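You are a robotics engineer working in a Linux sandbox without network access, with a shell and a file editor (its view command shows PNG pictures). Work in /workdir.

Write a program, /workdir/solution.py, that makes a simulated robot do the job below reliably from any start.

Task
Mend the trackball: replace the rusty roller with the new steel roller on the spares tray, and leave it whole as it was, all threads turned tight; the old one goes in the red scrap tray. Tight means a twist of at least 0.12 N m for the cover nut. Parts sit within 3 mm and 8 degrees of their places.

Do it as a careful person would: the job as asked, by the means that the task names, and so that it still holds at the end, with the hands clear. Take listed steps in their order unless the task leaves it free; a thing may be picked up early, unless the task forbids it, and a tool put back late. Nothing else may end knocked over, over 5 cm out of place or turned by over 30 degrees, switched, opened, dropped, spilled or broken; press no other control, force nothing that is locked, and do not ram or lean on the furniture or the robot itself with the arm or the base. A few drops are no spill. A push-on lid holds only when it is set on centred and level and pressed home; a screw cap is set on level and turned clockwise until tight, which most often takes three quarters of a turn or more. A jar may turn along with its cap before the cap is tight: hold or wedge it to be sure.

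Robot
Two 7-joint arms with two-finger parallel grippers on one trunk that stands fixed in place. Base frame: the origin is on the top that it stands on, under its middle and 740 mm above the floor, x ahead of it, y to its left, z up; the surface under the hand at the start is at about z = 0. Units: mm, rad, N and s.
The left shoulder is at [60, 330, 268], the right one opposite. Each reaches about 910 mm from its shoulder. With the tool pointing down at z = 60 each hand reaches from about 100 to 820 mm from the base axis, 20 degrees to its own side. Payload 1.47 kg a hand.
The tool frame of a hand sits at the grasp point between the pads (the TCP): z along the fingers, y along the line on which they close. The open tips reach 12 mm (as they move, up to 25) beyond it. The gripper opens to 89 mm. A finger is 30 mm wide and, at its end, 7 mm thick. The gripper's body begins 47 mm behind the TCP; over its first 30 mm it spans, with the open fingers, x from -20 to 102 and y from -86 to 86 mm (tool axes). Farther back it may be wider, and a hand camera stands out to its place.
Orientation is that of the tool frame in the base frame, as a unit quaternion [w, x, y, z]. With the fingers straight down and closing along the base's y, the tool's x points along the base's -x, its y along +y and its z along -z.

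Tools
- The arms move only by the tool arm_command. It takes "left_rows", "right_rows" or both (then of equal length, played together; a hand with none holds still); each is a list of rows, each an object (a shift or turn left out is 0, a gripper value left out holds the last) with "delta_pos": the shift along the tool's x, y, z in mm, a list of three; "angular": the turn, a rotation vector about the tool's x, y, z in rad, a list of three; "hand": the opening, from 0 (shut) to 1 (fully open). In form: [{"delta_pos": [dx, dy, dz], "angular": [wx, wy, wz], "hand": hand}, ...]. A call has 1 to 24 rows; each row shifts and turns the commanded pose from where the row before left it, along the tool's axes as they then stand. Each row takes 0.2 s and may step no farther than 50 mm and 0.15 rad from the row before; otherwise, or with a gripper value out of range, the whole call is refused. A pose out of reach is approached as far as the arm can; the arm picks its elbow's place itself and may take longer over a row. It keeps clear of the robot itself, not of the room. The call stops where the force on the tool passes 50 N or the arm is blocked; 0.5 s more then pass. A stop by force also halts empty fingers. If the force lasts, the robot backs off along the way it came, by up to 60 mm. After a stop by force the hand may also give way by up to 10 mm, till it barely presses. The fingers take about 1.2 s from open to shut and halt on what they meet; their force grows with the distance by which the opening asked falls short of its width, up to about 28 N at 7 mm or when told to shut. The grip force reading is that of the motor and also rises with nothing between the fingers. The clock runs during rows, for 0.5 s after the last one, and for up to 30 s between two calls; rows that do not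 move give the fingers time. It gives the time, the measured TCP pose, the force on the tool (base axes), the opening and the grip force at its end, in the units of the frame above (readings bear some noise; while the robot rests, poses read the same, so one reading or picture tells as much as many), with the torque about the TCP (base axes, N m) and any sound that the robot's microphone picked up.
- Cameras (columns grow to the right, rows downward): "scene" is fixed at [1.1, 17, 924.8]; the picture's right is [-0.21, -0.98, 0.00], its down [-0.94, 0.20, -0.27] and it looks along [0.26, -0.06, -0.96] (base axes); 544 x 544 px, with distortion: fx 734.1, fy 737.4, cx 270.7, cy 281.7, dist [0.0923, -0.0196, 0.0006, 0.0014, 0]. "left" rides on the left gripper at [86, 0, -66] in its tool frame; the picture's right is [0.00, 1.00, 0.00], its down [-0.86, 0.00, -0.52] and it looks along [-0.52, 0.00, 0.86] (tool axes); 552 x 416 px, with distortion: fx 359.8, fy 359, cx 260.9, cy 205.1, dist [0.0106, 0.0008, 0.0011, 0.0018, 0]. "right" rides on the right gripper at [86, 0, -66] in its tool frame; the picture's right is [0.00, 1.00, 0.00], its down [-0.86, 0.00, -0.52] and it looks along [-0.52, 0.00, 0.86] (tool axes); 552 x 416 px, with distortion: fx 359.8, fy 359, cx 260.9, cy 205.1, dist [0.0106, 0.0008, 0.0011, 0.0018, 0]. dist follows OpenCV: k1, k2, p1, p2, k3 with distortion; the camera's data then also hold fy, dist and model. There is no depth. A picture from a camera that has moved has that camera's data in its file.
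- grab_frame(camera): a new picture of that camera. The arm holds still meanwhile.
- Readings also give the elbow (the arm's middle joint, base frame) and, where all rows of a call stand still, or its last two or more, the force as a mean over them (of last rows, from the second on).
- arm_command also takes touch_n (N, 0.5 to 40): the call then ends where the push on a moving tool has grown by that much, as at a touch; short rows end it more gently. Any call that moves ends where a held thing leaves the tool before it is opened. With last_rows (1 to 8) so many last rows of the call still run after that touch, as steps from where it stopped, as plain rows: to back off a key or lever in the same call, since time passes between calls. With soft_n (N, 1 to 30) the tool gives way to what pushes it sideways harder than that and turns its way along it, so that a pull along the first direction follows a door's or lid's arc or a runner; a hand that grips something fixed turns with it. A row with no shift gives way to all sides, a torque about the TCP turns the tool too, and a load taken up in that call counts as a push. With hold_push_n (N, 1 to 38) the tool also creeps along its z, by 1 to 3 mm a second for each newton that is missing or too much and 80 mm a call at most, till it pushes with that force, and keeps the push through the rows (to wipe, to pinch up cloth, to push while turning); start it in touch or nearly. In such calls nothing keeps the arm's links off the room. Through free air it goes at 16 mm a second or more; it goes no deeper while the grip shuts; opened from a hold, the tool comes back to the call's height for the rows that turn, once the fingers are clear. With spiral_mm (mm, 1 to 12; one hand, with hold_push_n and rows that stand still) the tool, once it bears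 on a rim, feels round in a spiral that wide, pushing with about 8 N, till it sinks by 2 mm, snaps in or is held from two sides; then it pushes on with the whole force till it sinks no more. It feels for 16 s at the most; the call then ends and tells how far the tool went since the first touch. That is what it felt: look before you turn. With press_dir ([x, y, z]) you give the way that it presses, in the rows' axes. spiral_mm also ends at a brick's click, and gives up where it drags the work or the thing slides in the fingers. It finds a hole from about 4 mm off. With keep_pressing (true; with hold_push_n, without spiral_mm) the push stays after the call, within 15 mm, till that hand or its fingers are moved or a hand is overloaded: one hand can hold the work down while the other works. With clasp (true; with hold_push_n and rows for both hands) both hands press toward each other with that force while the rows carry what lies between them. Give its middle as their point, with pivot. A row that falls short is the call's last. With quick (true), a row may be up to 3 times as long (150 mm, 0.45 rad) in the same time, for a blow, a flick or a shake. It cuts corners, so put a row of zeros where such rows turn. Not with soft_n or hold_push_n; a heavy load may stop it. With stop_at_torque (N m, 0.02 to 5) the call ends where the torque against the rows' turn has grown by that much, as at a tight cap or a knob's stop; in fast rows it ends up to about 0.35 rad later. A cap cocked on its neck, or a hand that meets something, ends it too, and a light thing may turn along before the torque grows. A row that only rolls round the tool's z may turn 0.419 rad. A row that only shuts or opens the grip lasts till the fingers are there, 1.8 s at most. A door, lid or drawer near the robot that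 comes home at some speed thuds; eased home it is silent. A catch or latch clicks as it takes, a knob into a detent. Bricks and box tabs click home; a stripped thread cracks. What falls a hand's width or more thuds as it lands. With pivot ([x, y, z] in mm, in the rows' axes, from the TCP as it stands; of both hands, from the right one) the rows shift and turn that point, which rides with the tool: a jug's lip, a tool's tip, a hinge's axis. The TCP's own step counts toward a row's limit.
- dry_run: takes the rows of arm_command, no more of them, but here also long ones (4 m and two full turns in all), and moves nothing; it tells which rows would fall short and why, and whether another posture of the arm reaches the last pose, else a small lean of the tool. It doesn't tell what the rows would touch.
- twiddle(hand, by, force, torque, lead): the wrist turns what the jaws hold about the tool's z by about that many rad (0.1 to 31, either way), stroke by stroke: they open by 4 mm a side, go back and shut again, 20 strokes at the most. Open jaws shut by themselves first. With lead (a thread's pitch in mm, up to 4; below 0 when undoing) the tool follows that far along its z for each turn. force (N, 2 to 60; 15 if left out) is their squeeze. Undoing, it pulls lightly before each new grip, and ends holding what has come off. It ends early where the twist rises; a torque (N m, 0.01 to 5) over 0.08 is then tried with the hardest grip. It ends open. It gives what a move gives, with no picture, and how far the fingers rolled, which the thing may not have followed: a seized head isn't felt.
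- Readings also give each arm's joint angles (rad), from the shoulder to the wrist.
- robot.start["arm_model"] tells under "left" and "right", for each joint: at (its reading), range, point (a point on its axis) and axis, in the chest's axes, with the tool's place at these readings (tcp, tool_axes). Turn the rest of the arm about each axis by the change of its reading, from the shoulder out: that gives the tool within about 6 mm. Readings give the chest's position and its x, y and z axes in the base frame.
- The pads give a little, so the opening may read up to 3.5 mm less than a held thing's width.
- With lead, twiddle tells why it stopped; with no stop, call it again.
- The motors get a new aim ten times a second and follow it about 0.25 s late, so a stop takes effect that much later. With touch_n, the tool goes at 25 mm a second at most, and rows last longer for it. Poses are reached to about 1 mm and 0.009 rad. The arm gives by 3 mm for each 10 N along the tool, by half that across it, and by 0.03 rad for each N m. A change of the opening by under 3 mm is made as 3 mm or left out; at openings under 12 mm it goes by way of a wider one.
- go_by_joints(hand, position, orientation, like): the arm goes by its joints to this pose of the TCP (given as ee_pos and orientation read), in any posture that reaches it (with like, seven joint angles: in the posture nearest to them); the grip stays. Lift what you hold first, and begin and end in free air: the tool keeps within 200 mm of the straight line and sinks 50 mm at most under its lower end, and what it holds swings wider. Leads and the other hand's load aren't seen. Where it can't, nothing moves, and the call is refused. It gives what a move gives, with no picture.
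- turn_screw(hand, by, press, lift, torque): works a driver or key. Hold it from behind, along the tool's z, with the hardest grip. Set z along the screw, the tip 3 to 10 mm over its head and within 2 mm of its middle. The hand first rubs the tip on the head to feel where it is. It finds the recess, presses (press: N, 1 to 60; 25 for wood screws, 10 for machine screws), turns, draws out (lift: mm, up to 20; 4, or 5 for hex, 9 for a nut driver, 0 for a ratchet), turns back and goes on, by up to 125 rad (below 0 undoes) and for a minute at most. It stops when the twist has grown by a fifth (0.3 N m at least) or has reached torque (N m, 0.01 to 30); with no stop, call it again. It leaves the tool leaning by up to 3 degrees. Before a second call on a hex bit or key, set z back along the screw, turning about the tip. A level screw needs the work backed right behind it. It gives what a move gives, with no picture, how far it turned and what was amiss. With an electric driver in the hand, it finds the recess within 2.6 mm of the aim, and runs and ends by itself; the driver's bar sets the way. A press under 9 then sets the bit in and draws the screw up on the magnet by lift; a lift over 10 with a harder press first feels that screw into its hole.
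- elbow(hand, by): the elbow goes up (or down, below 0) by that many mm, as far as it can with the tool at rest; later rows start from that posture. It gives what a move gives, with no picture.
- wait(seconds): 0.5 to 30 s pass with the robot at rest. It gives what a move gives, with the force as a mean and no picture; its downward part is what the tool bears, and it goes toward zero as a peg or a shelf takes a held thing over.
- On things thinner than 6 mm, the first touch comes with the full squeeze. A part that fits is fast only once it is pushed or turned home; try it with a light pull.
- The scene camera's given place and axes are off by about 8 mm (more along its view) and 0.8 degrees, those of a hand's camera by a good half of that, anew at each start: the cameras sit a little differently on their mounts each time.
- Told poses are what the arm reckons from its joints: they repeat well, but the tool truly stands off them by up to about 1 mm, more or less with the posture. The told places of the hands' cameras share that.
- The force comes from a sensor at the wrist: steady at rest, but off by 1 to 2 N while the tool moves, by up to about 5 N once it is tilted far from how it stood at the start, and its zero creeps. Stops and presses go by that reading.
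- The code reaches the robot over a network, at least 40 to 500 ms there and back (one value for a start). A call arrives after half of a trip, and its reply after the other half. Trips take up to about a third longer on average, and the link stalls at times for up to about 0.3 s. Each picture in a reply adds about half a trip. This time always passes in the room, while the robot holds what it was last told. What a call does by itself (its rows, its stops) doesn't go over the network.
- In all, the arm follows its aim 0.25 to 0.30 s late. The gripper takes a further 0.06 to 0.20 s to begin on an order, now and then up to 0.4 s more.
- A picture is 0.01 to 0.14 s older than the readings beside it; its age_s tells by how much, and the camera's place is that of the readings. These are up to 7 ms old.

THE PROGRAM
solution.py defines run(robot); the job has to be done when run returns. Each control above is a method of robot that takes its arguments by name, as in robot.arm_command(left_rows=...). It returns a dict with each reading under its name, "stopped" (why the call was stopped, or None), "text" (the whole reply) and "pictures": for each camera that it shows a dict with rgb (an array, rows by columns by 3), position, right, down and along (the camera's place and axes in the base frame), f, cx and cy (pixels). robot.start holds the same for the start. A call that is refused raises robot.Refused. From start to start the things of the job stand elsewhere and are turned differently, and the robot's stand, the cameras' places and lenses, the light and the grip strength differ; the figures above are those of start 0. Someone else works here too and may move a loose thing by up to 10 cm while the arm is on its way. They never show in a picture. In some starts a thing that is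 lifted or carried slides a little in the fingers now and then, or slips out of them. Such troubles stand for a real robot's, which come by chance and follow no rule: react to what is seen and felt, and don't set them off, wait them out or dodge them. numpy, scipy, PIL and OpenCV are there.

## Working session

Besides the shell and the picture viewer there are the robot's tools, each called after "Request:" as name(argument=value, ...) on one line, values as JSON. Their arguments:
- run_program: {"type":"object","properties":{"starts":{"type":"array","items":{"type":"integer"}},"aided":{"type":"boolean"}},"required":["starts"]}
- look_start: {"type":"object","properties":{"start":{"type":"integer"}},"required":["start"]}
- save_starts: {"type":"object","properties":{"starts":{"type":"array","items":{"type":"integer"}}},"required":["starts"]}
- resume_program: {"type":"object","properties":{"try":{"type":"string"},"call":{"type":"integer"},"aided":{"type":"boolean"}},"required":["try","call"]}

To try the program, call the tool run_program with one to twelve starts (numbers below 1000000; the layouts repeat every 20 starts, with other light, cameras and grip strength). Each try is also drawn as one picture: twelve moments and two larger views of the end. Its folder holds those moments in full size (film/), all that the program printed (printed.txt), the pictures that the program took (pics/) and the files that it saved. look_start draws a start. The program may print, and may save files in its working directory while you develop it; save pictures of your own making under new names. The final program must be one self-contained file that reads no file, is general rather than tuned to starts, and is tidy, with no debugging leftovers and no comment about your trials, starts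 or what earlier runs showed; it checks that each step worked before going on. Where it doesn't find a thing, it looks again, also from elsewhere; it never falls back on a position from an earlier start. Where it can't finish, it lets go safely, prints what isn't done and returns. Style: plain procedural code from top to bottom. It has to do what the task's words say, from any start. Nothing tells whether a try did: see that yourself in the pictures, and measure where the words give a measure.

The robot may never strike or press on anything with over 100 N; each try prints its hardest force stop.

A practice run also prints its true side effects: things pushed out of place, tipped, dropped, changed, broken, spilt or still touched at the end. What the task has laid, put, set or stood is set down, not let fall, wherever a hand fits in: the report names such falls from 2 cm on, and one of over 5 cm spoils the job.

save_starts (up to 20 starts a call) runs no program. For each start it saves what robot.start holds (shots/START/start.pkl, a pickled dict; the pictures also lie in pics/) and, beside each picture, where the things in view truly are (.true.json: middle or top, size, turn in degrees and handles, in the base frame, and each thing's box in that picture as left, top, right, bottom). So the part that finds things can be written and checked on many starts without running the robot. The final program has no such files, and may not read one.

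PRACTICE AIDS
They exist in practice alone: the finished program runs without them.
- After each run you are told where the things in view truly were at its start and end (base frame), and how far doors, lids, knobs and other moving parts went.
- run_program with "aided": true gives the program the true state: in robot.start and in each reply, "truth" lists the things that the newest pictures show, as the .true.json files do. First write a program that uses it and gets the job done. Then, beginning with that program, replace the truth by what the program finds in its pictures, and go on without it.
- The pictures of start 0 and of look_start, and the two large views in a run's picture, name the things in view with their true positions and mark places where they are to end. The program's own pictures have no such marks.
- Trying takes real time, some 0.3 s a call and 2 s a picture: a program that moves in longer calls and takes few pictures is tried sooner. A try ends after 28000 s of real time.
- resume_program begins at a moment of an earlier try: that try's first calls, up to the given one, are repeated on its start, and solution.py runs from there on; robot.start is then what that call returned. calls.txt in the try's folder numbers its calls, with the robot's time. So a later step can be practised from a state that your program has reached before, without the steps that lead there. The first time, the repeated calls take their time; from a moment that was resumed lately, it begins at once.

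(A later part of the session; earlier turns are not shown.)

```bash
cd /workdir; cat src/h_task.py; cat dev/trace.py; cat dev/drill.py; cat build.sh
```

```text
# ---------------------------------------------------------------- the nuts

def twist(degrees, per_row, **options):
    """Turn the hand anticlockwise about its axis, following the thread; tell whether it stopped."""
    count = int(np.ceil(abs(degrees) / per_row))
    row = dict(angular=[0, 0, -np.radians(degrees) / count],
               delta_pos=[0, 0, -THREAD_PITCH * degrees / 360 / count])
    return play([row] * count, **options)


def stroke_at(stud):
    """The first heading and the length of the longest anticlockwise stroke over a stud."""
    headings = bearing(stud) + np.arange(-145, 146, 5)
    free = headings[fits(grid(*stud[:2], 66, headings, 0, 0)) & fits(grid(*stud[:2], 105, headings, 0, 0))]
    run = max(np.split(free, np.flatnonzero(np.diff(free) > 6) + 1), key=len)
    stroke = min(270, (len(run) - 1) // 9 * 45)
    return (run.mean() - stroke / 2, stroke) if stroke > 0 else (0, 0)


def over_stud(nut, end):
    """The hand pose on a nut at the start (0) or the end (1) of an anticlockwise stroke."""
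    stud = compose(CASE.pose, nut.stud)
    first, stroke = stroke_at(stud)
    if stroke < 90:
        raise Trouble('there is no room to turn the nut')
    return pose(stud[:2], stud[2] + nut.handle + 21 + THREAD_PITCH * nut.undone / 360, first + end * stroke)


def pinch(nut, goal):
    """Shut the jaws on a nut that is on its stud."""
    if sink(goal) < 3.5:
        jaws(0)
        if nut.widths[0] < gap() < nut.widths[1]:
            return
    nut.sure = COVER.sure = False
    raise Trouble('the grip on the nut missed')


def threaded():
    """Pull lightly at the nut in the hand and tell whether its thread holds it."""
    here = hand()
    held = move(raised(here, 6), 1, touch_n=3) and gap() > NUTS[0].widths[0]
    if held:
        move(here)
    return held


def on_stud(nut):
    """Tell whether a nut is on its stud, after a new look if that is in doubt."""
    if not nut.sure:
        find(nut)
    stud = compose(CASE.pose, nut.stud)
    return distance(nut.pose, stud) < 3 and nut.pose[2] < stud[2] + 8


def take_nut_off(nut):
    make_room()
    if not on_stud(nut):
        if skyline(nut.pose[:3], nut) > 0:
            take(nut)
            put_aside()
        return
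    goal = approach(COVER, lambda: [over_stud(nut, 0)], nut.opening)
    stroke = stroke_at(goal)[1]
    for _ in range(10 * 360 // stroke):
        pinch(nut, goal)
        twist(stroke, 23)
        if not threaded():
            job.held, job.grasp, nut.on = nut, pose(0, 0, -nut.handle - 21), None
            put_aside()
            return
        nut.undone += stroke
        goal = raised(goal, THREAD_PITCH * stroke / 360)
        jaws(27)
        twist(-stroke, 23)
    raise Trouble('the nut does not come off')


def start_nut(nut):
    """Set a nut on its stud and give it its first turn."""
    take_square(nut)
    approach(COVER, lambda: [over_stud(nut, 1)])
    stud = compose(CASE.pose, nut.stud)
    goal = pose(stud[:3], hand()[3])
    goal[:3] += [0, 0, 5.6] - axes(goal) @ job.grasp[:3]
    seat(goal, 2.5)
    play([{}] * 4, hold_push_n=3)
    turned = min(180, stroke_at(stud)[1])
    twist(-turned, 15, hold_push_n=3, pivot=(FLIP * job.grasp[:3]).tolist())
    if not threaded():
        raise Trouble('the nut did not catch its thread')
    nut.undone = min(nut.undone, 5 * 360) - turned
    let_go()
    nut.pose, nut.on = raised(stud, 5), CASE


def torque():
    return job.now['right_wrist_torque'][2]


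def firm_up():
    """Turn the gripped nut on in small steps; return the twist that it was seen to hold."""
    idle, held = job.idle_torque, [0, 0]
    job.series = held
    for _ in range(20):
        twist(-3.5, 4)
        play([{}] * 2)
        held.append(torque() - idle)
        if sorted(held)[-2] > 1.6 * TIGHT:
            break
    return sorted(held)[-2]


def put_nut_on(nut):
    make_room()
    if not on_stud(nut):
        start_nut(nut)
    goal = approach(COVER, lambda: [over_stud(nut, 1)], nut.opening)
    stroke = stroke_at(goal)[1]
    snug = False
    for _ in range(12 * 360 // stroke):
        job.idle_torque = torque()
        pinch(nut, goal)
        before = hand()[3]
        if snug and firm_up() > 1.1 * TIGHT:
            let_go()
            nut.pose = compose(CASE.pose, nut.stud)
            return
        if snug:
            snug = False
        elif nut.undone > stroke + 90:
            twist(-stroke, 23)
        else:
            snug = twist(-stroke, 7, stop_at_torque=TIGHT)
        turned = before - hand()[3]
        goal = raised(goal, -THREAD_PITCH * min(turned, nut.undone) / 360)
        nut.undone = max(0, nut.undone - turned)
        jaws(27)
        twist(turned, 23)
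    raise Trouble('the nut does not get tight')


# ---------------------------------------------------------------- the job

def get_bearings():
    """Find the closed trackball, set the camera's mount right by it, and find the rest."""
    CASE.on = COVER
    for sweep in SWEEPS:
        views = survey(sweep)
        for guess in guesses(COVER, views)[:2]:
            where = calibrate(views + close_views(COVER, guess, (110, 35, -35, -110)), guess)
            if where is None:
                continue
            for part, place in ((CASE, pose(0)), (COVER, pose(0)), (BALL, BALL_SEAT), *zip(NUTS, STUDS)):
                part.pose, part.sure, part.on = compose(where, place), True, CASE
            CASE.on, COVER.on = COVER, None
            if sweep is SWEEPS[0]:
                chart(views)
            for other in (TRAY, NEW):
                if not any(examine(other, guess) for guess in guesses(other, views)):
                    find(other)
            return
    raise Trouble('the trackball is nowhere to be seen')


def shift_trackball(shift):
    """Ease the covered trackball off the mat by its collar and set it down a little way off."""
    grip(COVER)
    before = hand()
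    after = before + pose(shift)
    play(rows_along([before, raised(before, 5), raised(after, 5), after], 2), touch_n=25)
    moved = pose(hand()[:2] - before[:2])
    if gap() > COVER.widths[0]:
        note(COVER, COVER.pose + moved)
    let_go()
    find(COVER)


def make_room():
    """If the hand cannot turn over both nuts, shift the trackball by the least that lets it."""
    def roomy(shift, spare, stroke):
        studs = [compose(CASE.pose + pose(shift), stud) for stud in STUDS]
        return all(wrist_room(pose(stud[:2], 66)) > spare and stroke_at(stud)[1] >= stroke for stud in studs)

    if not COVER.sure:
        find(COVER)
    jaws(NUTS[0].opening)
    if roomy([0, 0], 4, 90):
        return
    own = np.abs((CHART - CASE.pose[:3]) @ axes(CASE.pose))[..., :2] < CASE.half + 22
    bare = (job.mat | own.all(-1)) * (headroom(CHART) > 10)
    shifts = grid(np.arange(-150, 151, 6), np.arange(-150, 151, 6))
    for shift in shifts[np.argsort(np.hypot(*shifts.T))]:
        swept = placed(np.linspace(CASE.pose, CASE.pose + pose(shift), 8), CASE.underside)
        if on_chart(bare, swept).min() > 0.5 and roomy(shift, 12, 135):
            job.home = CASE.pose if job.home is None else job.home
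            return shift_trackball(shift)
    raise Trouble('the nuts cannot be brought within reach')


def put_trackball_back():
    if job.home is not None and distance(job.home, CASE.pose) > 6:
        shift_trackball(job.home[:2] - CASE.pose[:2])
        if distance(job.home, CASE.pose) > 6:
            raise Trouble('the trackball is not back in its place')


def take_cover_off():
    survey()
    if not COVER.sure:
        find(COVER)
    if CASE.on is COVER or COVER.pose[2] > COVER.rest + 4:
        take(COVER)
        put_aside()
        COVER.sure = examine(COVER, COVER.pose)
    views = close_views(CASE, CASE.pose)
    fitted = [(*settle(open_case(side), views, CASE.pose, leeway(CASE, 2)), side) for side in (1, -1)]
    where, worth, job.side = max(fitted, key=lambda f: f[1])
    CASE.shape, CASE.sure = open_case(job.side), False
    if worth < CASE.least:
        find(CASE)
        raise Trouble('the open case is not where it was')
    note(CASE, where)


def take_ball_out():
    places = [pose(0, 0, 70, yaw) for yaw in range(0, 360, 45)]
    bring(BALL, COVER, places, 4, lambda: lies_at(BALL, compose(COVER.pose, places[0]), 8))


def find_rusty_roller():
    if not CASE.sure:
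        find(CASE)
    views = close_views(CASE, raised(CASE.pose, -20))
    CASE.sure = sight(CASE, views[0])
    seats = [compose(pose(0, 0, 0, 90 - 90 * job.side), place) for place in SEATS]
    rust = [settle(OLD.shape, views, compose(CASE.pose, place), leeway(OLD, 1)) for place in seats]
    worst = int(np.argmax([worth for _, worth in rust]))
    if not CASE.sure or rust[worst][1] < OLD.least:
        raise Trouble('no rusty roller is to be seen in the case')
    job.seat, job.good_seats = seats.pop(worst), seats
    OLD.pose, OLD.sure, OLD.on = rust[worst][0], True, CASE


def scrap_old_roller():
    def scrapped():
        within = np.abs(compose(invert(TRAY.pose), OLD.pose)[:3])
        return OLD.sure and (within < [*TRAY.half - 8, 18]).all()

    places = [pose(x, 0, 12.4, yaw) for x in (0, 15, -15) for yaw in range(0, 360, 30)]
    bring(OLD, TRAY, places, 5, scrapped)


def press_home(places):
    """Press on the roller in its cradle with shut jaws, and rub it along if it stands proud."""
    goal = approach(CASE, lambda: [raised(compose(CASE.pose, place), 31) for place in places], 1)
    for rub in (3, -3, 5, -5):
        if sink(goal, 3, 4) < 5:
            return let_go()
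        play(rows_along([hand(), compose(hand(), pose(rub))], 0.5), hold_push_n=3)
        move(raised(goal, 16))
    NEW.sure = False
    raise Trouble('the steel roller does not go down into its cradle')


def fit_new_roller():
    places = [compose(job.seat, pose(0, 0, 0, yaw)) for yaw in (0, 180)]
    bring(NEW, CASE, places, 10.5, lambda: lies_at(NEW, compose(CASE.pose, job.seat), 8, 18))
    press_home(places)
    NEW.pose = compose(CASE.pose, job.seat)


def put_ball_in():
    places = [BALL_SEAT + pose(0, 0, 0, yaw) for yaw in range(0, 360, 45)]
    bring(BALL, CASE, places, 4, lambda: lies_at(BALL, compose(CASE.pose, BALL_SEAT), 3))


def put_cover_on():
    if not COVER.sure:
        find(COVER)
    if not lies_at(COVER, CASE.pose, 2.5, 1.5):
        if COVER.pose[2] > COVER.rest + 4:
            take(COVER)
            put_aside()
        find(CASE)
        take_square(COVER)
        travel(holding([CASE.pose]))
        refit(look())
        seat(holding([CASE.pose])[0], 2.5)
        let_go()
        COVER.sure = examine(COVER, CASE.pose)
        if not lies_at(COVER, CASE.pose, 2.5, 1.5):
            raise Trouble('the cover does not lie as it should')
    CASE.on = COVER


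def empty_hand():
    """Set down what is still held, note what is lost, and rise clear."""
    if job.held and gap() > job.held.widths[0]:
        put_aside()
    elif job.held:
        job.held.pose = pose(hand()[:2], job.held.rest, job.held.pose[3])
        job.held.sure, job.held = False, None
    let_go()


def attempt(step, *arguments):
    for _ in range(TRIES):
        try:
            empty_hand()
            step(*arguments)
            return True
        except (Trouble, job.robot.Refused) as trouble:
            print(f'{step.__name__}: {trouble}')
    return False


def run(robot):
    job.robot, job.now = robot, robot.start
    job.mount = job.held = job.seat = job.home = None
    job.leaflet = 340, 0, -70
    for thing in THINGS:
        thing.pose, thing.on, thing.sure, thing.misses = None, None, False, 0
    for nut, stud in zip(NUTS, STUDS):
        nut.stud, nut.undone = stud, 0
    plan = [(park_arms,), (get_bearings,), *((take_nut_off, nut) for nut in NUTS), (take_cover_off,),
            (take_ball_out,), (find_rusty_roller,), (scrap_old_roller,), (fit_new_roller,),
            (put_ball_in,), (put_cover_on,), *((put_nut_on, nut) for nut in NUTS), (put_trackball_back,)]
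    while plan and attempt(*plan[0]):
        plan.pop(0)
    if not attempt(empty_hand):
        let_go()
    move(raised(hand(), 30))
    if plan:
        print('Not done:', ', '.join(step[0].__name__.replace('_', ' ') for step in plan))
    else:
        print('The trackball is mended.')


# ================================================================ development trace
import pickle, time, traceback
np.set_printoptions(precision=1, suppress=True, linewidth=220)
META = []; DEPTH = [0]; TRUTH = [None]
TNAME = {'case': 'trackball case', 'cover': 'trackball cover', 'nut': 'cover nut'}
TZ = {'case': 22, 'cover': 46, 'scrap tray': 12}
def log(*a):
    with open('log.txt', 'a') as f: print('%6.1f' % job.now['time_s'], '  ' * DEPTH[0], *a, file=f)
def terr(thing, where=None):
    where = thing.pose if where is None else where
    T = [t for t in TRUTH[0] or [] if t['name'] == TNAME.get(thing.name, thing.name) and 'centre' in t]
    if not T or where is None: return ''
    c = placed(where, np.array([[0, 0, TZ.get(thing.name, 0)]]))[0]
    t = min(T, key=lambda t: np.linalg.norm(c - t['centre']))
    return 'ERR %s yaw %.1f tilt %s' % (c - t['centre'], wrap(where[3] - t['yaw'], 180) if thing.period else 0, t.get('tilt'))
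class Spy:
    def __init__(self, robot): self.r = robot; self.n = 0; self.start = robot.start; self.Refused = robot.Refused
    def __getattr__(self, name):
        f = getattr(self.r, name)
        def call(**kw):
            r = f(**kw); self.n += 1
            if name == 'grab_frame':
                TRUTH[0] = r.get('truth')
                META.append(dict(call=self.n, hand=hand(), gap=gap(), truth=TRUTH[0], mount=job.mount, pic={k: v for k, v in r['pictures']['right'].items() if k != 'rgb'}))
                cv2.imwrite('v%03d.png' % (len(META) - 1), r['pictures']['right']['rgb'][..., ::-1])
            elif name == 'dry_run':
                if 'short' in r['text']: log('dry:', r['text'][:330].replace('\n', ' '))
            else:
                job.now = r
                heard = [l for l in r['text'].split('\n') if 'sound' in l or 'heard' in l or 'thud' in l]
                if (r['stopped'] and not any(k in kw for k in ('touch_n', 'stop_at_torque'))) or heard or 'short' in r['text'] or (r['stopped'] and 'grew' not in r['stopped'] and 'changed by as much' not in r['stopped']):
                    log('CALL', self.n, r['stopped'], heard, 'short' in r['text'], hand(), r['right_wrist_force'], gap())
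            return r
        return call
def short(x):
    if isinstance(x, SimpleNamespace): return getattr(x, 'name', 'view')
    if isinstance(x, np.ndarray): return str(x) if x.size < 8 else 'array'
    if isinstance(x, (float, np.floating)): return '%.2f' % x
    if isinstance(x, (int, bool, np.bool_, str)) or x is None: return str(x)
    return '.'
def traced(name, enter=False, after=None):
    f = globals()[name]
    def g(*a, **k):
        if enter: log('>', name, *map(short, a), '(call %d)' % job.robot.n); DEPTH[0] += 1
        try: r = f(*a, **k)
        except Trouble as e:
            if enter: log('!!', name, e)
            raise
        finally:
            if enter: DEPTH[0] -= 1
        if after: log(name, *after(r, *a))
        return r
    g.__name__ = name; globals()[name] = g
WORTH = []
_settle = settle
def settle(*a, **k):
    r = _settle(*a, **k); WORTH.append(r); return r
for n in 'get_bearings take_nut_off take_cover_off take_ball_out find_rusty_roller scrap_old_roller fit_new_roller put_ball_in put_cover_on put_nut_on put_trackball_back shift_trackball press_home start_nut find put_aside'.split(): traced(n, True)
traced('sight', after=lambda r, t, v: (t.name, 'v%d' % (len(META) - 1), r, '%.2f' % WORTH[-1][1], WORTH[-1][0], terr(t, WORTH[-1][0])))
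traced('examine', after=lambda r, t, g: (t.name, 'v%d' % (len(META) - 1), r, g[:3], '->', t.pose, 'fallen' * t.fallen, terr(t), BEST[-len(t.forms):]))
BEST = [None]
_search = search
def search(*a):
    r = _search(*a); BEST.append(' '.join('%.2f' % w for p, w in r[:2])); return r
traced('refit', after=lambda r, v: (job.held.name, 'v%d' % (len(META) - 1), '%.2f' % WORTH[-1][1], job.grasp, terr(job.held, compose(hand(), job.grasp))))
traced('sink', after=lambda r, g, *a: ('left %.1f' % r, 'xy', hand()[:2] - g[:2], g, job.now['right_wrist_force']))
traced('take', after=lambda r, t: (t.name, 'gap', gap(), 'force', job.now['right_finger_force'], job.grasp))
traced('threaded', after=lambda r: (r, gap(), hand()[:3]))
traced('firm_up', after=lambda r: ('%.3f' % r, job.now['right_finger_force'], job.idle_torque, np.int32(np.round(np.array(job.series[2:]) * 100))))
traced('calibrate', after=lambda r, *a: (r, terr(COVER, r), job.mount))
traced('chart', after=lambda r, *a: (np.array(job.leaflet) * [1, 100, 1],))
_twist = twist
def twist(d, p, **k):
    r = _twist(d, p, **k)
    if k: log('twist', round(d), r, hand(), job.now['right_wrist_force'], job.now['right_wrist_torque'], [round(n.undone) for n in NUTS])
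    return r
_run = run
def run(robot):
    job.now = robot.start; t0 = time.process_time()
    try: _run(Spy(robot))
    except Exception as e:
        log(traceback.format_exc()); print('CRASH', repr(e))
    log('END cpu %.0f' % (time.process_time() - t0), 'calls', job.robot.n, 'pics', len(META))
    pickle.dump(META, open('meta.pkl', 'wb'))


# ================================================================ drills
RNG = np.random.default_rng(int(time.time()))
def drop_nut(nut, k):
    take_square(nut)
    goal = travel(holding(free_spots(nut, pose(MIDDLE + [70, 0], 0, 40))[:600]))
    move(pose(goal[:2], 95, goal[3], [0, -20, -45][k]))
    jaws(30)
    log('DROPPED', k)
    job.held, nut.sure, nut.pose = None, False, pose(goal[:2], 6)
def repark(nut):
    take_square(nut); put_aside()
_tco = take_cover_off
DONE = set()
def take_cover_off():
    if 'nut' not in DONE:
        DONE.add('nut')
        for k in range(3):
            if not (attempt(drop_nut, NUTS[1], k) and attempt(repark, NUTS[1])): log('DRILL FAILED'); break
    _tco()
def perch(off):
    take_square(NEW)
    goal = approach(CASE, lambda: holding(compose(compose(CASE.pose, job.seat), pose(off, 0, 0, yaw)) for yaw in (0, 180)))
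    sink(goal, 0, 2); let_go(); log('PERCHED', off)
    NEW.sure = False
_pbi = put_ball_in
def put_ball_in():
    if 'roller' not in DONE:
        DONE.add('roller')
        for off in (RNG.uniform(1.5, 3), -RNG.uniform(2.5, 5)):
            if not (attempt(perch, off) and attempt(fit_new_roller)): log('DRILL FAILED'); break
            examine(NEW, NEW.pose); NEW.pose = compose(CASE.pose, job.seat)
    _pbi()
#!/bin/bash
cd /workdir; cat src/[a-h]_*.py > solution.py
[ "$1" = final ] || cat dev/trace.py >> solution.py
python -c "import solution" && wc -l solution.py
```

```bash
cd /workdir; for s in 2 7; do echo "=== $s"; grep -E "NUT|TWIDDLE" runs/024_start$s/log.txt | cut -c1-420; done
```

```text
=== 2
  98.1  NUT start ([329.0, -177.0, 44.0], -40.0, 0, 'v12') -75.36774687727768 -0.019999999999999997 19.4
 101.5  NUT undo ([329.0, -177.0, 44.0], -36.0) -71 -0.02 19.5
 105.0  NUT undo ([329.0, -178.0, 44.0], -32.0) -68 -0.01 19.5
 107.7  NUT undo ([329.0, -178.0, 45.0], -28.0) -64 -0.02 19.5
 110.4  NUT undo ([329.0, -178.0, 45.0], -24.0) -60 -0.02 19.5
 113.1  NUT undo ([329.0, -178.0, 45.0], -20.0) -56 -0.02 19.2
 115.8  NUT undo ([329.0, -177.0, 45.0], -15.0) -52 -0.02 19.2
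 118.5  NUT undo ([329.0, -177.0, 45.0], -10.0) -48 -0.02 19.2
 121.1  NUT undo ([329.0, -177.0, 45.0], -6.0) -44 -0.02 19.2
 123.0  NUT undone ([329.0, -178.0, 45.0], 55.0) 17
 127.7  NUT on ([329.0, -178.0, 45.0], 17.0) -27 -0.01 -0.02 18.2
 130.4  NUT on ([329.0, -178.0, 45.0], 13.0) -31 0.01 0.01 18.2
 133.1  NUT on ([329.0, -178.0, 44.0], 9.0) -36 0.02 0.0 18.2
 135.8  NUT on ([329.0, -178.0, 45.0], 5.0) -39 0.01 -0.02 18.2
 138.5  NUT on ([329.0, -178.0, 45.0], 1.0) -43 0.01 -0.01 18.2
 141.2  NUT on ([329.0, -178.0, 44.0], -3.0) -47 0.02 -0.02 18.2
 143.9  NUT on ([329.0, -178.0, 44.0], -7.0) -51 0.01 -0.01 18.2
 146.5  NUT on ([329.0, -178.0, 44.0], -11.0) -56 0.01 -0.02 18.2
 149.2  NUT on ([329.0, -178.0, 44.0], -15.0) -59 0.0 -0.01 18.2
 152.0  NUT on ([329.0, -178.0, 44.0], -19.0) -64 0.01 -0.01 18.2
 154.7  NUT on ([329.0, -178.0, 44.0], -23.0) -67 0.0 -0.02 18.2
 157.4  NUT on ([329.0, -178.0, 44.0], -27.0) -71 0.02 -0.01 18.2
 160.1  NUT on ([329.0, -178.0, 44.0], -31.0) -75 0.01 0.0 18.2
 162.8  NUT on ([329.0, -178.0, 44.0], -35.0) -80 0.04 0.0 18.2
 165.5  NUT on ([329.0, -178.0, 44.0], -38.0) -83 0.07 0.02 18.2
 168.2  NUT on ([329.0, -178.0, 44.0], -42.0) -87 0.12 0.07 18.2
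 170.9  NUT on ([329.0, -178.0, 44.0], -45.0) -91 0.13 0.02 18.9
 173.5  NUT on ([329.0, -178.0, 44.0], -48.0) -95 0.2 0.1 18.9
 176.2  NUT on ([329.0, -178.0, 44.0], -50.0) -99 0.2 0.19 18.9
 179.7  NUT on ([329.0, -178.0, 44.0], -51.0) -103 0.05 0.13 19.2
 183.2  NUT on ([329.0, -178.0, 44.0], -51.0) -107 0.09 0.03 19.5
 185.9  NUT on ([329.0, -178.0, 44.0], -51.0) -111 0.12 0.06 19.8
 188.6  NUT on ([329.0, -178.0, 44.0], -51.0) -115 0.12 0.07 19.8
 191.3  NUT on ([329.0, -178.0, 44.0], -51.0) -119 0.09 -0.02 19.8
 194.0  NUT on ([329.0, -178.0, 44.0], -51.0) -124 0.05 -0.01 19.8
 196.7  NUT on ([329.0, -178.0, 44.0], -51.0) -128 0.03 -0.01 19.5
 199.4  NUT on ([329.0, -178.0, 44.0], -51.0) -131 0.02 0.01 19.5
 202.1  NUT on ([329.0, -178.0, 44.0], -51.0) -136 -0.01 -0.02 19.2
 204.8  NUT on ([329.0, -178.0, 44.0], -51.0) -139 0.06 0.0 18.2
 207.5  NUT on ([329.0, -178.0, 44.0], -51.0) -143 0.23 0.07 18.9
 210.1  NUT on ([329.0, -178.0, 44.0], -51.0) -147 0.17 0.12 19.2
 213.1  NUT on ([329.0, -178.0, 44.0], -51.0) -151 0.04 0.08 19.5
 244.1  TWIDDLE time_s: 244.1
=== 7
  84.0  NUT start ([219.0, -164.0, 44.0], -63.0, 0, 'v12') -58.821688287359365 -0.06 23.8
  85.9  NUT undo ([219.0, -164.0, 44.0], -58.0) -55 -0.07 18.9
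  87.9  NUT undo ([219.0, -164.0, 44.0], -53.0) -51 -0.03 18.9
  89.8  NUT undo ([219.0, -164.0, 44.0], -49.0) -47 -0.03 18.9
  91.7  NUT undo ([219.0, -164.0, 44.0], -45.0) -43 0.0 18.9
  93.7  NUT undo ([219.0, -164.0, 44.0], -41.0) -39 -0.02 18.9
  95.6  NUT undo ([219.0, -164.0, 44.0], -36.0) -35 -0.03 18.9
  97.5  NUT undo ([219.0, -164.0, 44.0], -32.0) -31 -0.01 18.9
  99.5  NUT undo ([219.0, -164.0, 44.0], -28.0) -27 -0.04 18.9
 100.8  NUT undone ([219.0, -164.0, 44.0], 32.0) 34
 104.5  NUT on ([219.0, -164.0, 44.0], -11.0) -10 -0.01 -0.02 18.5
 106.5  NUT on ([219.0, -164.0, 44.0], -15.0) -14 0.0 -0.02 18.5
 108.4  NUT on ([219.0, -164.0, 44.0], -19.0) -19 0.0 0.0 18.5
 110.3  NUT on ([219.0, -164.0, 44.0], -23.0) -23 0.0 -0.02 18.5
 112.2  NUT on ([219.0, -164.0, 44.0], -27.0) -27 -0.01 -0.03 18.5
 114.2  NUT on ([219.0, -164.0, 44.0], -31.0) -30 0.01 0.01 18.5
 116.1  NUT on ([219.0, -164.0, 44.0], -35.0) -35 0.0 -0.03 18.5
 118.0  NUT on ([219.0, -164.0, 44.0], -39.0) -39 0.02 0.0 18.5
 120.0  NUT on ([219.0, -164.0, 44.0], -44.0) -43 0.01 -0.02 18.5
 121.9  NUT on ([219.0, -164.0, 44.0], -47.0) -47 0.01 0.0 18.5
 123.8  NUT on ([219.0, -164.0, 44.0], -51.0) -51 -0.01 -0.01 18.5
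 125.8  NUT on ([219.0, -164.0, 44.0], -55.0) -55 0.01 -0.03 18.5
 127.7  NUT on ([219.0, -164.0, 44.0], -59.0) -59 0.07 0.0 18.5
 129.6  NUT on ([219.0, -164.0, 44.0], -63.0) -63 0.06 0.03 18.5
 131.6  NUT on ([219.0, -164.0, 44.0], -66.0) -66 0.1 0.0 18.5
 133.5  NUT on ([219.0, -164.0, 44.0], -69.0) -70 0.18 0.15 18.5
 135.4  NUT on ([219.0, -164.0, 44.0], -73.0) -74 0.21 0.22 18.9
 137.3  NUT on ([219.0, -164.0, 44.0], -76.0) -78 0.25 0.06 18.9
 139.3  NUT on ([219.0, -164.0, 44.0], -78.0) -82 0.2 0.19 19.1
 141.2  NUT on ([219.0, -164.0, 44.0], -78.0) -86 0.23 0.19 19.1
 143.2  NUT on ([219.0, -164.0, 44.0], -78.0) -90 0.15 0.17 19.5
 145.1  NUT on ([219.0, -164.0, 44.0], -78.0) -95 0.18 0.13 19.9
 147.0  NUT on ([219.0, -164.0, 44.0], -78.0) -98 0.09 0.14 19.9
 149.0  NUT on ([219.0, -164.0, 44.0], -78.0) -102 0.11 0.04 19.9
 150.9  NUT on ([219.0, -164.0, 44.0], -78.0) -107 0.07 0.07 19.9
 152.8  NUT on ([219.0, -164.0, 44.0], -78.0) -111 0.02 -0.05 19.5
 154.8  NUT on ([219.0, -164.0, 44.0], -78.0) -115 0.01 -0.06 19.1
 156.7  NUT on ([219.0, -164.0, 44.0], -78.0) -119 -0.08 -0.07 18.9
 158.7  NUT on ([219.0, -164.0, 44.0], -78.0) -123 0.09 0.09 18.5
 160.6  NUT on ([219.0, -164.0, 44.0], -78.0) -127 0.24 0.23 18.9
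 162.5  NUT on ([219.0, -164.0, 44.0], -78.0) -130 0.23 0.17 19.1
 164.4  NUT on ([219.0, -164.0, 44.0], -78.0) -134 0.19 0.06 19.5
 189.4  TWIDDLE time_s: 189.4
```

```bash
cd /workdir; for s in 12 8; do echo "=== $s"; grep -E "NUT" runs/024_start$s/log.txt | awk '{$1="";print}' | sed 's/(\[.*\], / /' | tr '\n' ';' | cut -c1-2200; echo; done; for s in 2 7 12 8; do grep -A14 TWIDDLE runs/024_start$s/log.txt | cut -c1-250 | head -16; done
```

```text
=== 12
 NUT start  -134.0, 0, 'v12') -34.18864337693381 -0.03 27.8; NUT undo  -130.0) -30 -0.07 19.6; NUT undo  -126.0) -26 -0.03 19.6; NUT undo  -121.0) -22 -0.02 19.6; NUT undo  -117.0) -18 -0.02 19.6; NUT undo  -113.0) -14 -0.01 19.2; NUT undo  -109.0) -10 -0.01 19.2; NUT undo  -105.0) -6 -0.01 19.2; NUT undo  -100.0) -3 -0.02 19.2; NUT undone  -34.0) 58; NUT on  -78.0) 14 0.0 -0.01 18.4; NUT on  -82.0) 10 0.0 -0.01 18.4; NUT on  -85.0) 6 0.01 -0.01 18.4; NUT on  -89.0) 2 0.02 -0.02 18.4; NUT on  -93.0) -2 -0.01 -0.02 18.4; NUT on  -97.0) -6 -0.02 -0.02 18.4; NUT on  -101.0) -10 0.01 -0.01 18.4; NUT on  -105.0) -14 0.01 -0.02 18.4; NUT on  -109.0) -18 0.01 -0.02 18.4; NUT on  -113.0) -22 0.01 -0.02 18.4; NUT on  -117.0) -26 0.0 -0.03 18.4; NUT on  -121.0) -30 0.01 0.0 18.4; NUT on  -125.0) -34 0.02 0.0 18.4; NUT on  -129.0) -38 0.06 0.02 18.4; NUT on  -132.0) -42 0.07 0.0 18.4; NUT on  -136.0) -46 0.13 0.05 18.4; NUT on  -139.0) -50 0.11 0.02 18.4; NUT on  -142.0) -54 0.19 0.11 18.8; NUT on  -145.0) -58 0.2 0.19 18.8; NUT on  -148.0) -62 0.32 0.24 18.8; NUT on  -149.0) -66 0.23 0.1 19.2; NUT on  -149.0) -70 0.23 0.1 19.6; NUT on  -149.0) -74 0.18 0.11 19.6; NUT on  -149.0) -78 0.14 0.05 20.0; NUT on  -149.0) -82 0.13 0.06 20.0; NUT on  -149.0) -86 0.06 0.05 20.0; NUT on  -149.0) -90 0.05 -0.05 19.6; NUT on  -149.0) -94 0.0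 -0.05 19.6; NUT on  -149.0) -98 -0.05 -0.1 19.2; NUT on  -149.0) -102 -0.02 0.02 18.4; NUT on  -149.0) -106 0.25 0.12 18.8; NUT on  -149.0) -110 0.24 0.16 19.2;

=== 8
 NUT start  -77.0, 0, 'v15') -50.310085096593745 0.01 21.6; NUT undo  -77.0) -46 -0.02 19.5; NUT undo  -77.0) -42 0.03 19.5; NUT undo  -77.0) -39 0.06 19.2; NUT undo  -77.0) -34 0.07 18.8; NUT undo  -75.0) -30 0.03 18.5; NUT undo  -71.0) -26 -0.02 18.5; NUT undo  -67.0) -22 0.01 18.5; NUT undo  -63.0) -18 -0.01 18.5; NUT undone  -3.0) 42; NUT on  -47.0) -2 0.0 -0.02 18.5; NUT on  -51.0) -6 0.0 -0.03 18.5; NUT on  -55.0) -10 -0.01 -0.03 18.5; NUT on  -59.0) -14 0.0 -0.01 18.5; NUT on  -63.0) -18 0.0 -0.02 18.5; NUT on  -67.0) -22 0.0 0.0 18.5; NUT on  -71.0) -26 0.05 0.01 18.5; NUT on  -75.0) -30 0.04 0.01 18.5; NUT on  -78.0) -34 0.13 0.08 18.5; NUT on  -82.0) -38 0.15 0.11 18.8; NUT on  -85.0) -42 0.16 0.07 18.8; NUT on  -88.0) -46 0.25 0.21 18.8; NUT on  -88.0) -50 0.16 0.14 19.2; NUT on  -89.0) -54 0.19 0.12 19.5; NUT on  -89.0) -58 0.17 0.1 19.5; NUT on  -89.0) -62 0.11 0.03 20.0; NUT on  -89.0) -66 0.11 0.0 20.0; NUT on  -89.0) -70 0.04 -0.03 20.0; NUT on  -89.0) -74 0.05 -0.03 19.5; NUT on  -89.0) -79 0.01 -0.06 19.5; NUT on  -89.0) -82 -0.04 -0.06 19.2; NUT on  -89.0) -86 -0.02 -0.01 18.8; NUT on  -89.0) -90 0.19 0.07 18.8; NUT on  -89.0) -94 0.25 0.2 19.2; NUT on  -89.0) -98 0.2 0.01 19.2; NUT on  -90.0) -102 0.19 0.05 19.5; NUT on  -90.0) -106 0.16 0.08 20.0; NUT on  -90.0) -110 0.12 -0.02 20.0; NUT on  -90.0) -114 0.03 -0.06 20.0; NUT on  -90.0) -118 0.06 -0.02 20.0; NUT on  -90.0) -122 0.01 0.01 19.5; NUT on  -90.0) -127 -0.02 -0.07 19.2;

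 244.1  TWIDDLE time_s: 244.1
left_ee_pos: [276.1, 330.0, 508.8]
left_orientation: [0.0, -0.316, 0.949, 0.001]
left_wrist_force: [0.4, -0.2, 0.0]
left_mean force: [0.23, -0.22, 0.12]
left_wrist_torque: [0.02, 0.07, 0.0]
left_finger_gap: 89.0
left_finger_force: 0.0
left_joint angles: [0.049, -0.641, -0.021, 1.752, -0.016, 2.028, -2.473]
left_elbow: [-73.0, 338.0, 534.0]
right_ee_pos: [328.2, -177.8, 66.0]
right_or ([329.0, -178.0, 44.0], -52.0, 0, 'v54')
 255.5  sight steel roller v55 True 0.45 [ 355.1 -301.6    6.7   65.8   -0.8    0. ] ERR [-0.9  0.4 -1.3] yaw 0.8 tilt 0
 262.2  sink left -0.3 xy [ 0.  -0.7] [ 355.1 -301.6   27.7   65.8    0.     0. ] [0.7, -0.8, 0.3]
 263.6  take steel roller gap 15.7 force 20.1 [  0.6   0.  -20.8   0.1  -0.7   0.1]
 189.4  TWIDDLE time_s: 189.4
left_ee_pos: [275.9, 330.5, 509.2]
left_orientation: [-0.001, -0.314, 0.949, 0.0]
left_wrist_force: [0.0, 0.2, -0.4]
left_mean force: [-0.01, 0.13, -0.2]
left_wrist_torque: [-0.01, 0.02, -0.02]
left_finger_gap: 88.8
left_finger_force: 0.1
left_joint angles: [0.054, -0.639, -0.026, 1.749, -0.016, 2.032, -2.477]
left_elbow: [-72.0, 338.0, 534.9]
right_ee_pos: [219.6, -163.6, 66.3]
righ ([219.0, -164.0, 44.0], -78.0, 0, 'v54')
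 197.9  sight steel roller v55 True 0.45 [ 346.4 -201.4    6.8  123.1   -0.6    0. ] ERR [ 0.4 -0.4 -1.2] yaw 1.1 tilt 0
 203.8  sink left -0.2 xy [0.3 0.1] [ 346.4 -201.4   27.8  123.1    0.     0. ] [-0.2, -0.7, -0.2]
 205.2  take steel roller gap 15.5 force 24.2 [  0.1   0.  -20.6   0.1  -0.8   0.4]
 242.8  TWIDDLE time_s: 242.8
left_ee_pos: [275.9, 330.1, 508.5]
left_orientation: [0.0, 0.316, 0.949, 0.0]
left_wrist_force: [-0.4, -0.3, -0.4]
left_mean force: [-0.4, -0.45, -0.43]
left_wrist_torque: [0.05, -0.05, 0.01]
left_finger_gap: 88.8
left_finger_force: 0.0
left_joint angles: [-0.002, -0.641, 0.0, 1.752, 0.0, 2.028, 2.499]
left_elbow: [-73.1, 330.0, 533.9]
right_ee_pos: [140.6, 53.1, 66.9]
right_orientat ([140.0, 53.0, 44.0], -150.0, 0, 'v54')
 250.2  sight steel roller v55 True 0.45 [243.7 -68.    7.3 348.4  -3.2   0. ] ERR [ 0.7 -0.  -0.7] yaw -0.6 tilt 0
 256.9  sink left 0.3 xy [ 0.1 -0.7] [243.7 -68.   28.3 -11.6   0.    0. ] [0.1, 0.1, -0.2]
 258.6  take steel roller gap 15.6 force 28.0 [ -0.5   0.  -21.3   0.1  -2.8   0.1]
 243.6  TWIDDLE time_s: 243.6
left_ee_pos: [275.7, 330.5, 509.2]
left_orientation: [0.0, -0.316, 0.949, -0.001]
left_wrist_force: [0.3, -0.2, 0.1]
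left_mean force: [0.04, -0.07, 0.17]
left_wrist_torque: [0.03, 0.04, 0.0]
left_finger_gap: 88.8
left_finger_force: 0.0
left_joint angles: [0.052, -0.641, -0.024, 1.751, -0.014, 2.03, -2.473]
left_elbow: [-72.9, 337.9, 534.0]
right_ee_pos: [187.4, -149.1, 65.9]
right_or ([188.0, -149.0, 44.0], -90.0, 0, 'v57')
 255.5  sight steel roller v58 True 0.50 [ 367.  -158.7    7.3  146.2    3.     0. ] ERR [ 1.   0.3 -0.7] yaw 1.2 tilt 0
 261.7  sink left -0.1 xy [0.2 0.1] [ 367.  -158.7   28.3  146.2    0.     0. ] [0.0, 0.1, 0.1]
 263.0  take steel roller gap 15.5 force 22.0 [  0.1   0.  -20.8   0.1   3.    0.1]
```

```bash
cd /workdir; grep -A200 TWIDDLE runs/024_start2/log.txt | tail -n +10 | cut -c1-260 | head -70
```

```text
left_elbow: [-73.0, 338.0, 534.0]
right_ee_pos: [328.2, -177.8, 66.0]
right_or ([329.0, -178.0, 44.0], -52.0, 0, 'v54')
 255.5  sight steel roller v55 True 0.45 [ 355.1 -301.6    6.7   65.8   -0.8    0. ] ERR [-0.9  0.4 -1.3] yaw 0.8 tilt 0
 262.2  sink left -0.3 xy [ 0.  -0.7] [ 355.1 -301.6   27.7   65.8    0.     0. ] [0.7, -0.8, 0.3]
 263.6  take steel roller gap 15.7 force 20.1 [  0.6   0.  -20.8   0.1  -0.7   0.1]
 270.9  sink left 0.0 xy [-0.5 -1.4] [ 355.1 -302.3   27.5   65.8   -0.1   -0.1] [0.9, -0.6, 0.5]
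 274.1  REL 15.7 22.7 ([356.0, -303.0, 8.0], 65.0, 1, 'v56') ([356.0, -303.0, 8.0], 65.0, 0, 'v57') ([356.0, -303.0, 8.0], 65.0, 0, 'v58')
 276.2  sight steel roller v59 True 0.28 [ 358.1 -297.9   21.6   66.5   -0.8    0. ] ERR [ 2.1  5.1 13.6] yaw 1.5 tilt 0
 279.8  sight steel roller v60 True 0.31 [ 357.9 -296.8   21.6   66.1   -0.8    0. ] ERR [ 1.9  6.2 13.6] yaw 1.1 tilt 0
 285.8  sink left 0.2 xy [0.8 0.2] [ 357.9 -296.8   42.6   66.1    0.     0. ] [0.7, -0.5, 0.5]
 290.2  > find steel roller (call 218)
 299.2    examine steel roller v62 True [ 357.9 -296.8   21.6] -> [ 354.6 -302.8    6.6   66.2    0.3    0. ]  ERR [-1.4  0.2 -1.4] yaw 1.2 tilt 0 ['0.45 0.45']
 308.4  sight steel roller v63 True 0.45 [ 354.9 -303.1    6.6   66.2    0.3    0. ] ERR [-1.1 -0.1 -1.4] yaw 1.2 tilt 0
 315.0  sink left -0.1 xy [-1.2 -0.3] [ 354.9 -303.1   27.6   66.2    0.     0. ] [0.9, -0.1, 0.3]
 316.4  take steel roller gap 15.7 force 19.9 [  0.7   0.  -20.9  -0.3   0.4   0.2]
 323.8  sink left 0.1 xy [0.  0.1] [ 353.7 -303.4   27.5   66.5   -0.    -0.2] [0.9, -0.4, 0.9]
 326.9  REL 15.7 22.7 ([355.0, -303.0, 8.0], 65.0, 1, 'v64') ([355.0, -303.0, 8.0], 65.0, 0, 'v65') ([355.0, -303.0, 8.0], 65.0, 0, 'v66')
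 329.0  sight steel roller v67 True 0.33 [ 358.1 -298.5   20.9   66.3    0.5    0.4] ERR [ 3.1  4.5 12.9] yaw 1.3 tilt 0
 332.3  sight steel roller v68 True 0.34 [ 358.4 -297.6   20.9   66.9    0.5    0.4] ERR [ 3.4  5.4 12.9] yaw 1.9 tilt 0
 338.3  sink left -0.2 xy [-1.3 -0.3] [ 358.4 -297.6   41.9   66.9    0.     0. ] [0.9, -0.2, 0.3]
 342.9  > find steel roller (call 254)
 351.4    examine steel roller v70 True [ 358.4 -297.6   20.9] -> [ 354.2 -302.5    7.1   65.3    0.2    0. ]  ERR [-0.8  0.5 -0.9] yaw 0.3 tilt 0 ['0.46 0.45']
 360.7  sight steel roller v71 True 0.53 [ 354.2 -302.     7.1   64.1    0.2    0. ] ERR [-0.8  1.  -0.9] yaw -0.9 tilt 0
 367.3  sink left -0.4 xy [0.2 0.3] [ 345.9 -319.1   28.1   64.1    0.     0. ] [0.8, -0.3, 0.4]
 368.8  take steel roller gap 15.7 force 19.8 [ 18.5   0.  -20.6   0.1   0.2  -0.4]
 376.3  sink left -0.1 xy [ 0.6 -0.2] [ 346.5 -318.8   27.7   64.     0.     0.4] [0.9, -0.3, 0.6]
 379.4  REL 15.7 22.7 ([356.0, -303.0, 8.0], 64.0, 0, 'v72') ([356.0, -303.0, 8.0], 64.0, 0, 'v73') ([356.0, -303.0, 8.0], 64.0, 0, 'v74')
 381.5  sight steel roller v75 True 0.32 [ 356.6 -298.2   21.5   64.2    0.3   -0.1] ERR [ 0.6  4.8 13.5] yaw 0.2 tilt 0
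 384.8  sight steel roller v76 True 0.33 [ 356.3 -298.    21.5   65.3    0.3   -0.1] ERR [ 0.3  5.  13.5] yaw 1.3 tilt 0
 391.0  sink left -0.3 xy [-0.9  0.4] [ 348.4 -315.2   42.6   65.3    0.     0. ] [0.7, -0.3, 0.4]
 396.1  > find steel roller (call 290)
 404.7    examine steel roller v78 True [ 356.3 -298.    21.5] -> [ 355.1 -302.2    6.6   64.4   -0.2   -0. ]  ERR [-0.9  0.8 -1.4] yaw 0.4 tilt 0 ['0.47 0.46']
 413.7  sight steel roller v79 True 0.45 [ 355.1 -302.6    6.6   64.6   -0.2   -0. ] ERR [-0.9  0.4 -1.4] yaw 0.6 tilt 0
 420.5  sink left 0.3 xy [0.3 0.4] [ 355.1 -302.6   27.6   64.6    0.     0. ] [0.8, -0.2, 0.6]
 422.1  take steel roller gap 9.9 force 20.2 [ -0.6   0.  -21.5  -0.4  -0.1  -0.1]
 429.5  sink left 0.0 xy [0.  0.4] [ 355.6 -302.2   28.1   65.    -0.1    0.1] [1.0, -0.4, 0.9]
 433.3  REL 9.9 22.7 ([356.0, -302.0, 8.0], 64.0, 0, 'v80') ([356.0, -302.0, 8.0], 64.0, 0, 'v81') ([358.0, -303.0, 8.0], 64.0, 22, 'v82')
 435.3  sight steel roller v83 True 0.35 [ 361.  -298.4   21.3   67.6   -0.3   -0.1] ERR [ 3.   4.6 13.3] yaw 3.6 tilt 22
 438.7  sight steel roller v84 True 0.30 [ 359.3 -296.7   21.3   64.9   -0.3   -0.1] ERR [ 1.3  6.3 13.3] yaw 0.9 tilt 22
 445.0  sink left 0.2 xy [ 0.1 -0.2] [ 359.3 -296.7   42.3   64.9    0.     0. ] [0.5, -0.3, 0.1]
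 449.7  > find steel roller (call 326)
 458.3    examine steel roller v86 True [ 359.3 -296.7   21.3] -> [ 356.7 -302.4    7.    63.6   -0.5    0. ]  ERR [-1.3  0.6 -1. ] yaw -0.4 tilt 22 ['0.45 0.23']
 466.9  sight steel roller v87 True 0.45 [ 356.7 -302.7    7.    65.5   -0.5    0. ] ERR [-1.3  0.3 -1. ] yaw 1.5 tilt 22
 473.6  sink left -0.5 xy [-0.5  0.5] [ 356.7 -302.7   28.    65.5    0.     0. ] [0.9, -0.2, 0.2]
 475.0  take steel roller gap 9.9 force 20.0 [ -0.5   0.  -20.7  -0.2  -0.2  -0.1]
 482.5  sink left -0.2 xy [-0.3  0.2] [ 356.6 -302.2   27.7   65.8   -0.2    0.1] [0.5, -0.3, -0.3]
 485.9  REL 9.9 22.7 ([357.0, -302.0, 8.0], 66.0, 21, 'v88') ([354.0, -301.0, 8.0], 66.0, 16, 'v89') ([354.0, -301.0, 21.0], 66.0, 29, 'v90')
 488.0  sight steel roller v91 True 0.29 [ 354.8 -301.3   22.1   65.1   -0.5   -0.2] ERR [ 2.8  5.7 14.1] yaw 1.1 tilt 67
 491.6  sight steel roller v92 True 0.32 [ 353.8 -300.3   22.1   64.9   -0.5   -0.2] ERR [ 1.8  6.7 14.1] yaw 0.9 tilt 67
 497.7  sink left -0.4 xy [-1. -0.] [ 353.8 -300.3   43.1   64.9    0.     0. ] [1.0, -0.6, 0.2]
 502.2  > find steel roller (call 362)
 510.9    examine steel roller v94 True [ 353.8 -300.3   22.1] -> [ 351.  -306.9    7.6   64.     0.4    0. ]  ERR [-1.   0.1 -0.4] yaw -0.0 tilt 67 ['0.45 0.45']
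 519.8  sight steel roller v95 True 0.51 [ 351.  -306.6    7.6   65.6    0.4    0. ] ERR [-1.   0.4 -0.4] yaw 1.6 tilt 67
 526.5  sink left -0.5 xy [-0.1  0.1] [ 343.1 -323.9   28.7   65.6    0.     0. ] [0.7, -0.6, 0.1]
 527.9  take steel roller gap 16.0 force 20.2 [ 19.2   0.  -21.7  -0.1   0.4   0.2]
 535.2  sink left -0.2 xy [ 0.7 -0.2] [ 342.9 -324.    29.3   65.7   -0.    -0.2] [0.9, -0.1, 0.6]
 538.6  REL 16.0 22.7 ([353.0, -307.0, 8.0], 64.0, 68, 'v96') ([356.0, -309.0, 8.0], 64.0, 90, 'v97') ([356.0, -309.0, 8.0], 64.0, 90, 'v98')
 540.7  sight steel roller v99 True 0.31 [ 355.2 -304.2   22.7   65.8    0.3   -0.2] ERR [-0.8  4.8 14.7] yaw 1.8 tilt 90
 544.1  sight steel roller v100 True 0.32 [ 356.2 -303.5   22.7   66.4    0.3   -0.2] ERR [ 0.2  5.5 14.7] yaw 2.4 tilt 90
 550.2  sink left -0.6 xy [-0.1  0.4] [ 348.6 -320.9   43.8   66.4    0.     0. ] [0.9, -0.2, 0.7]
 551.6  END cpu 44 calls 396 pics 101
```

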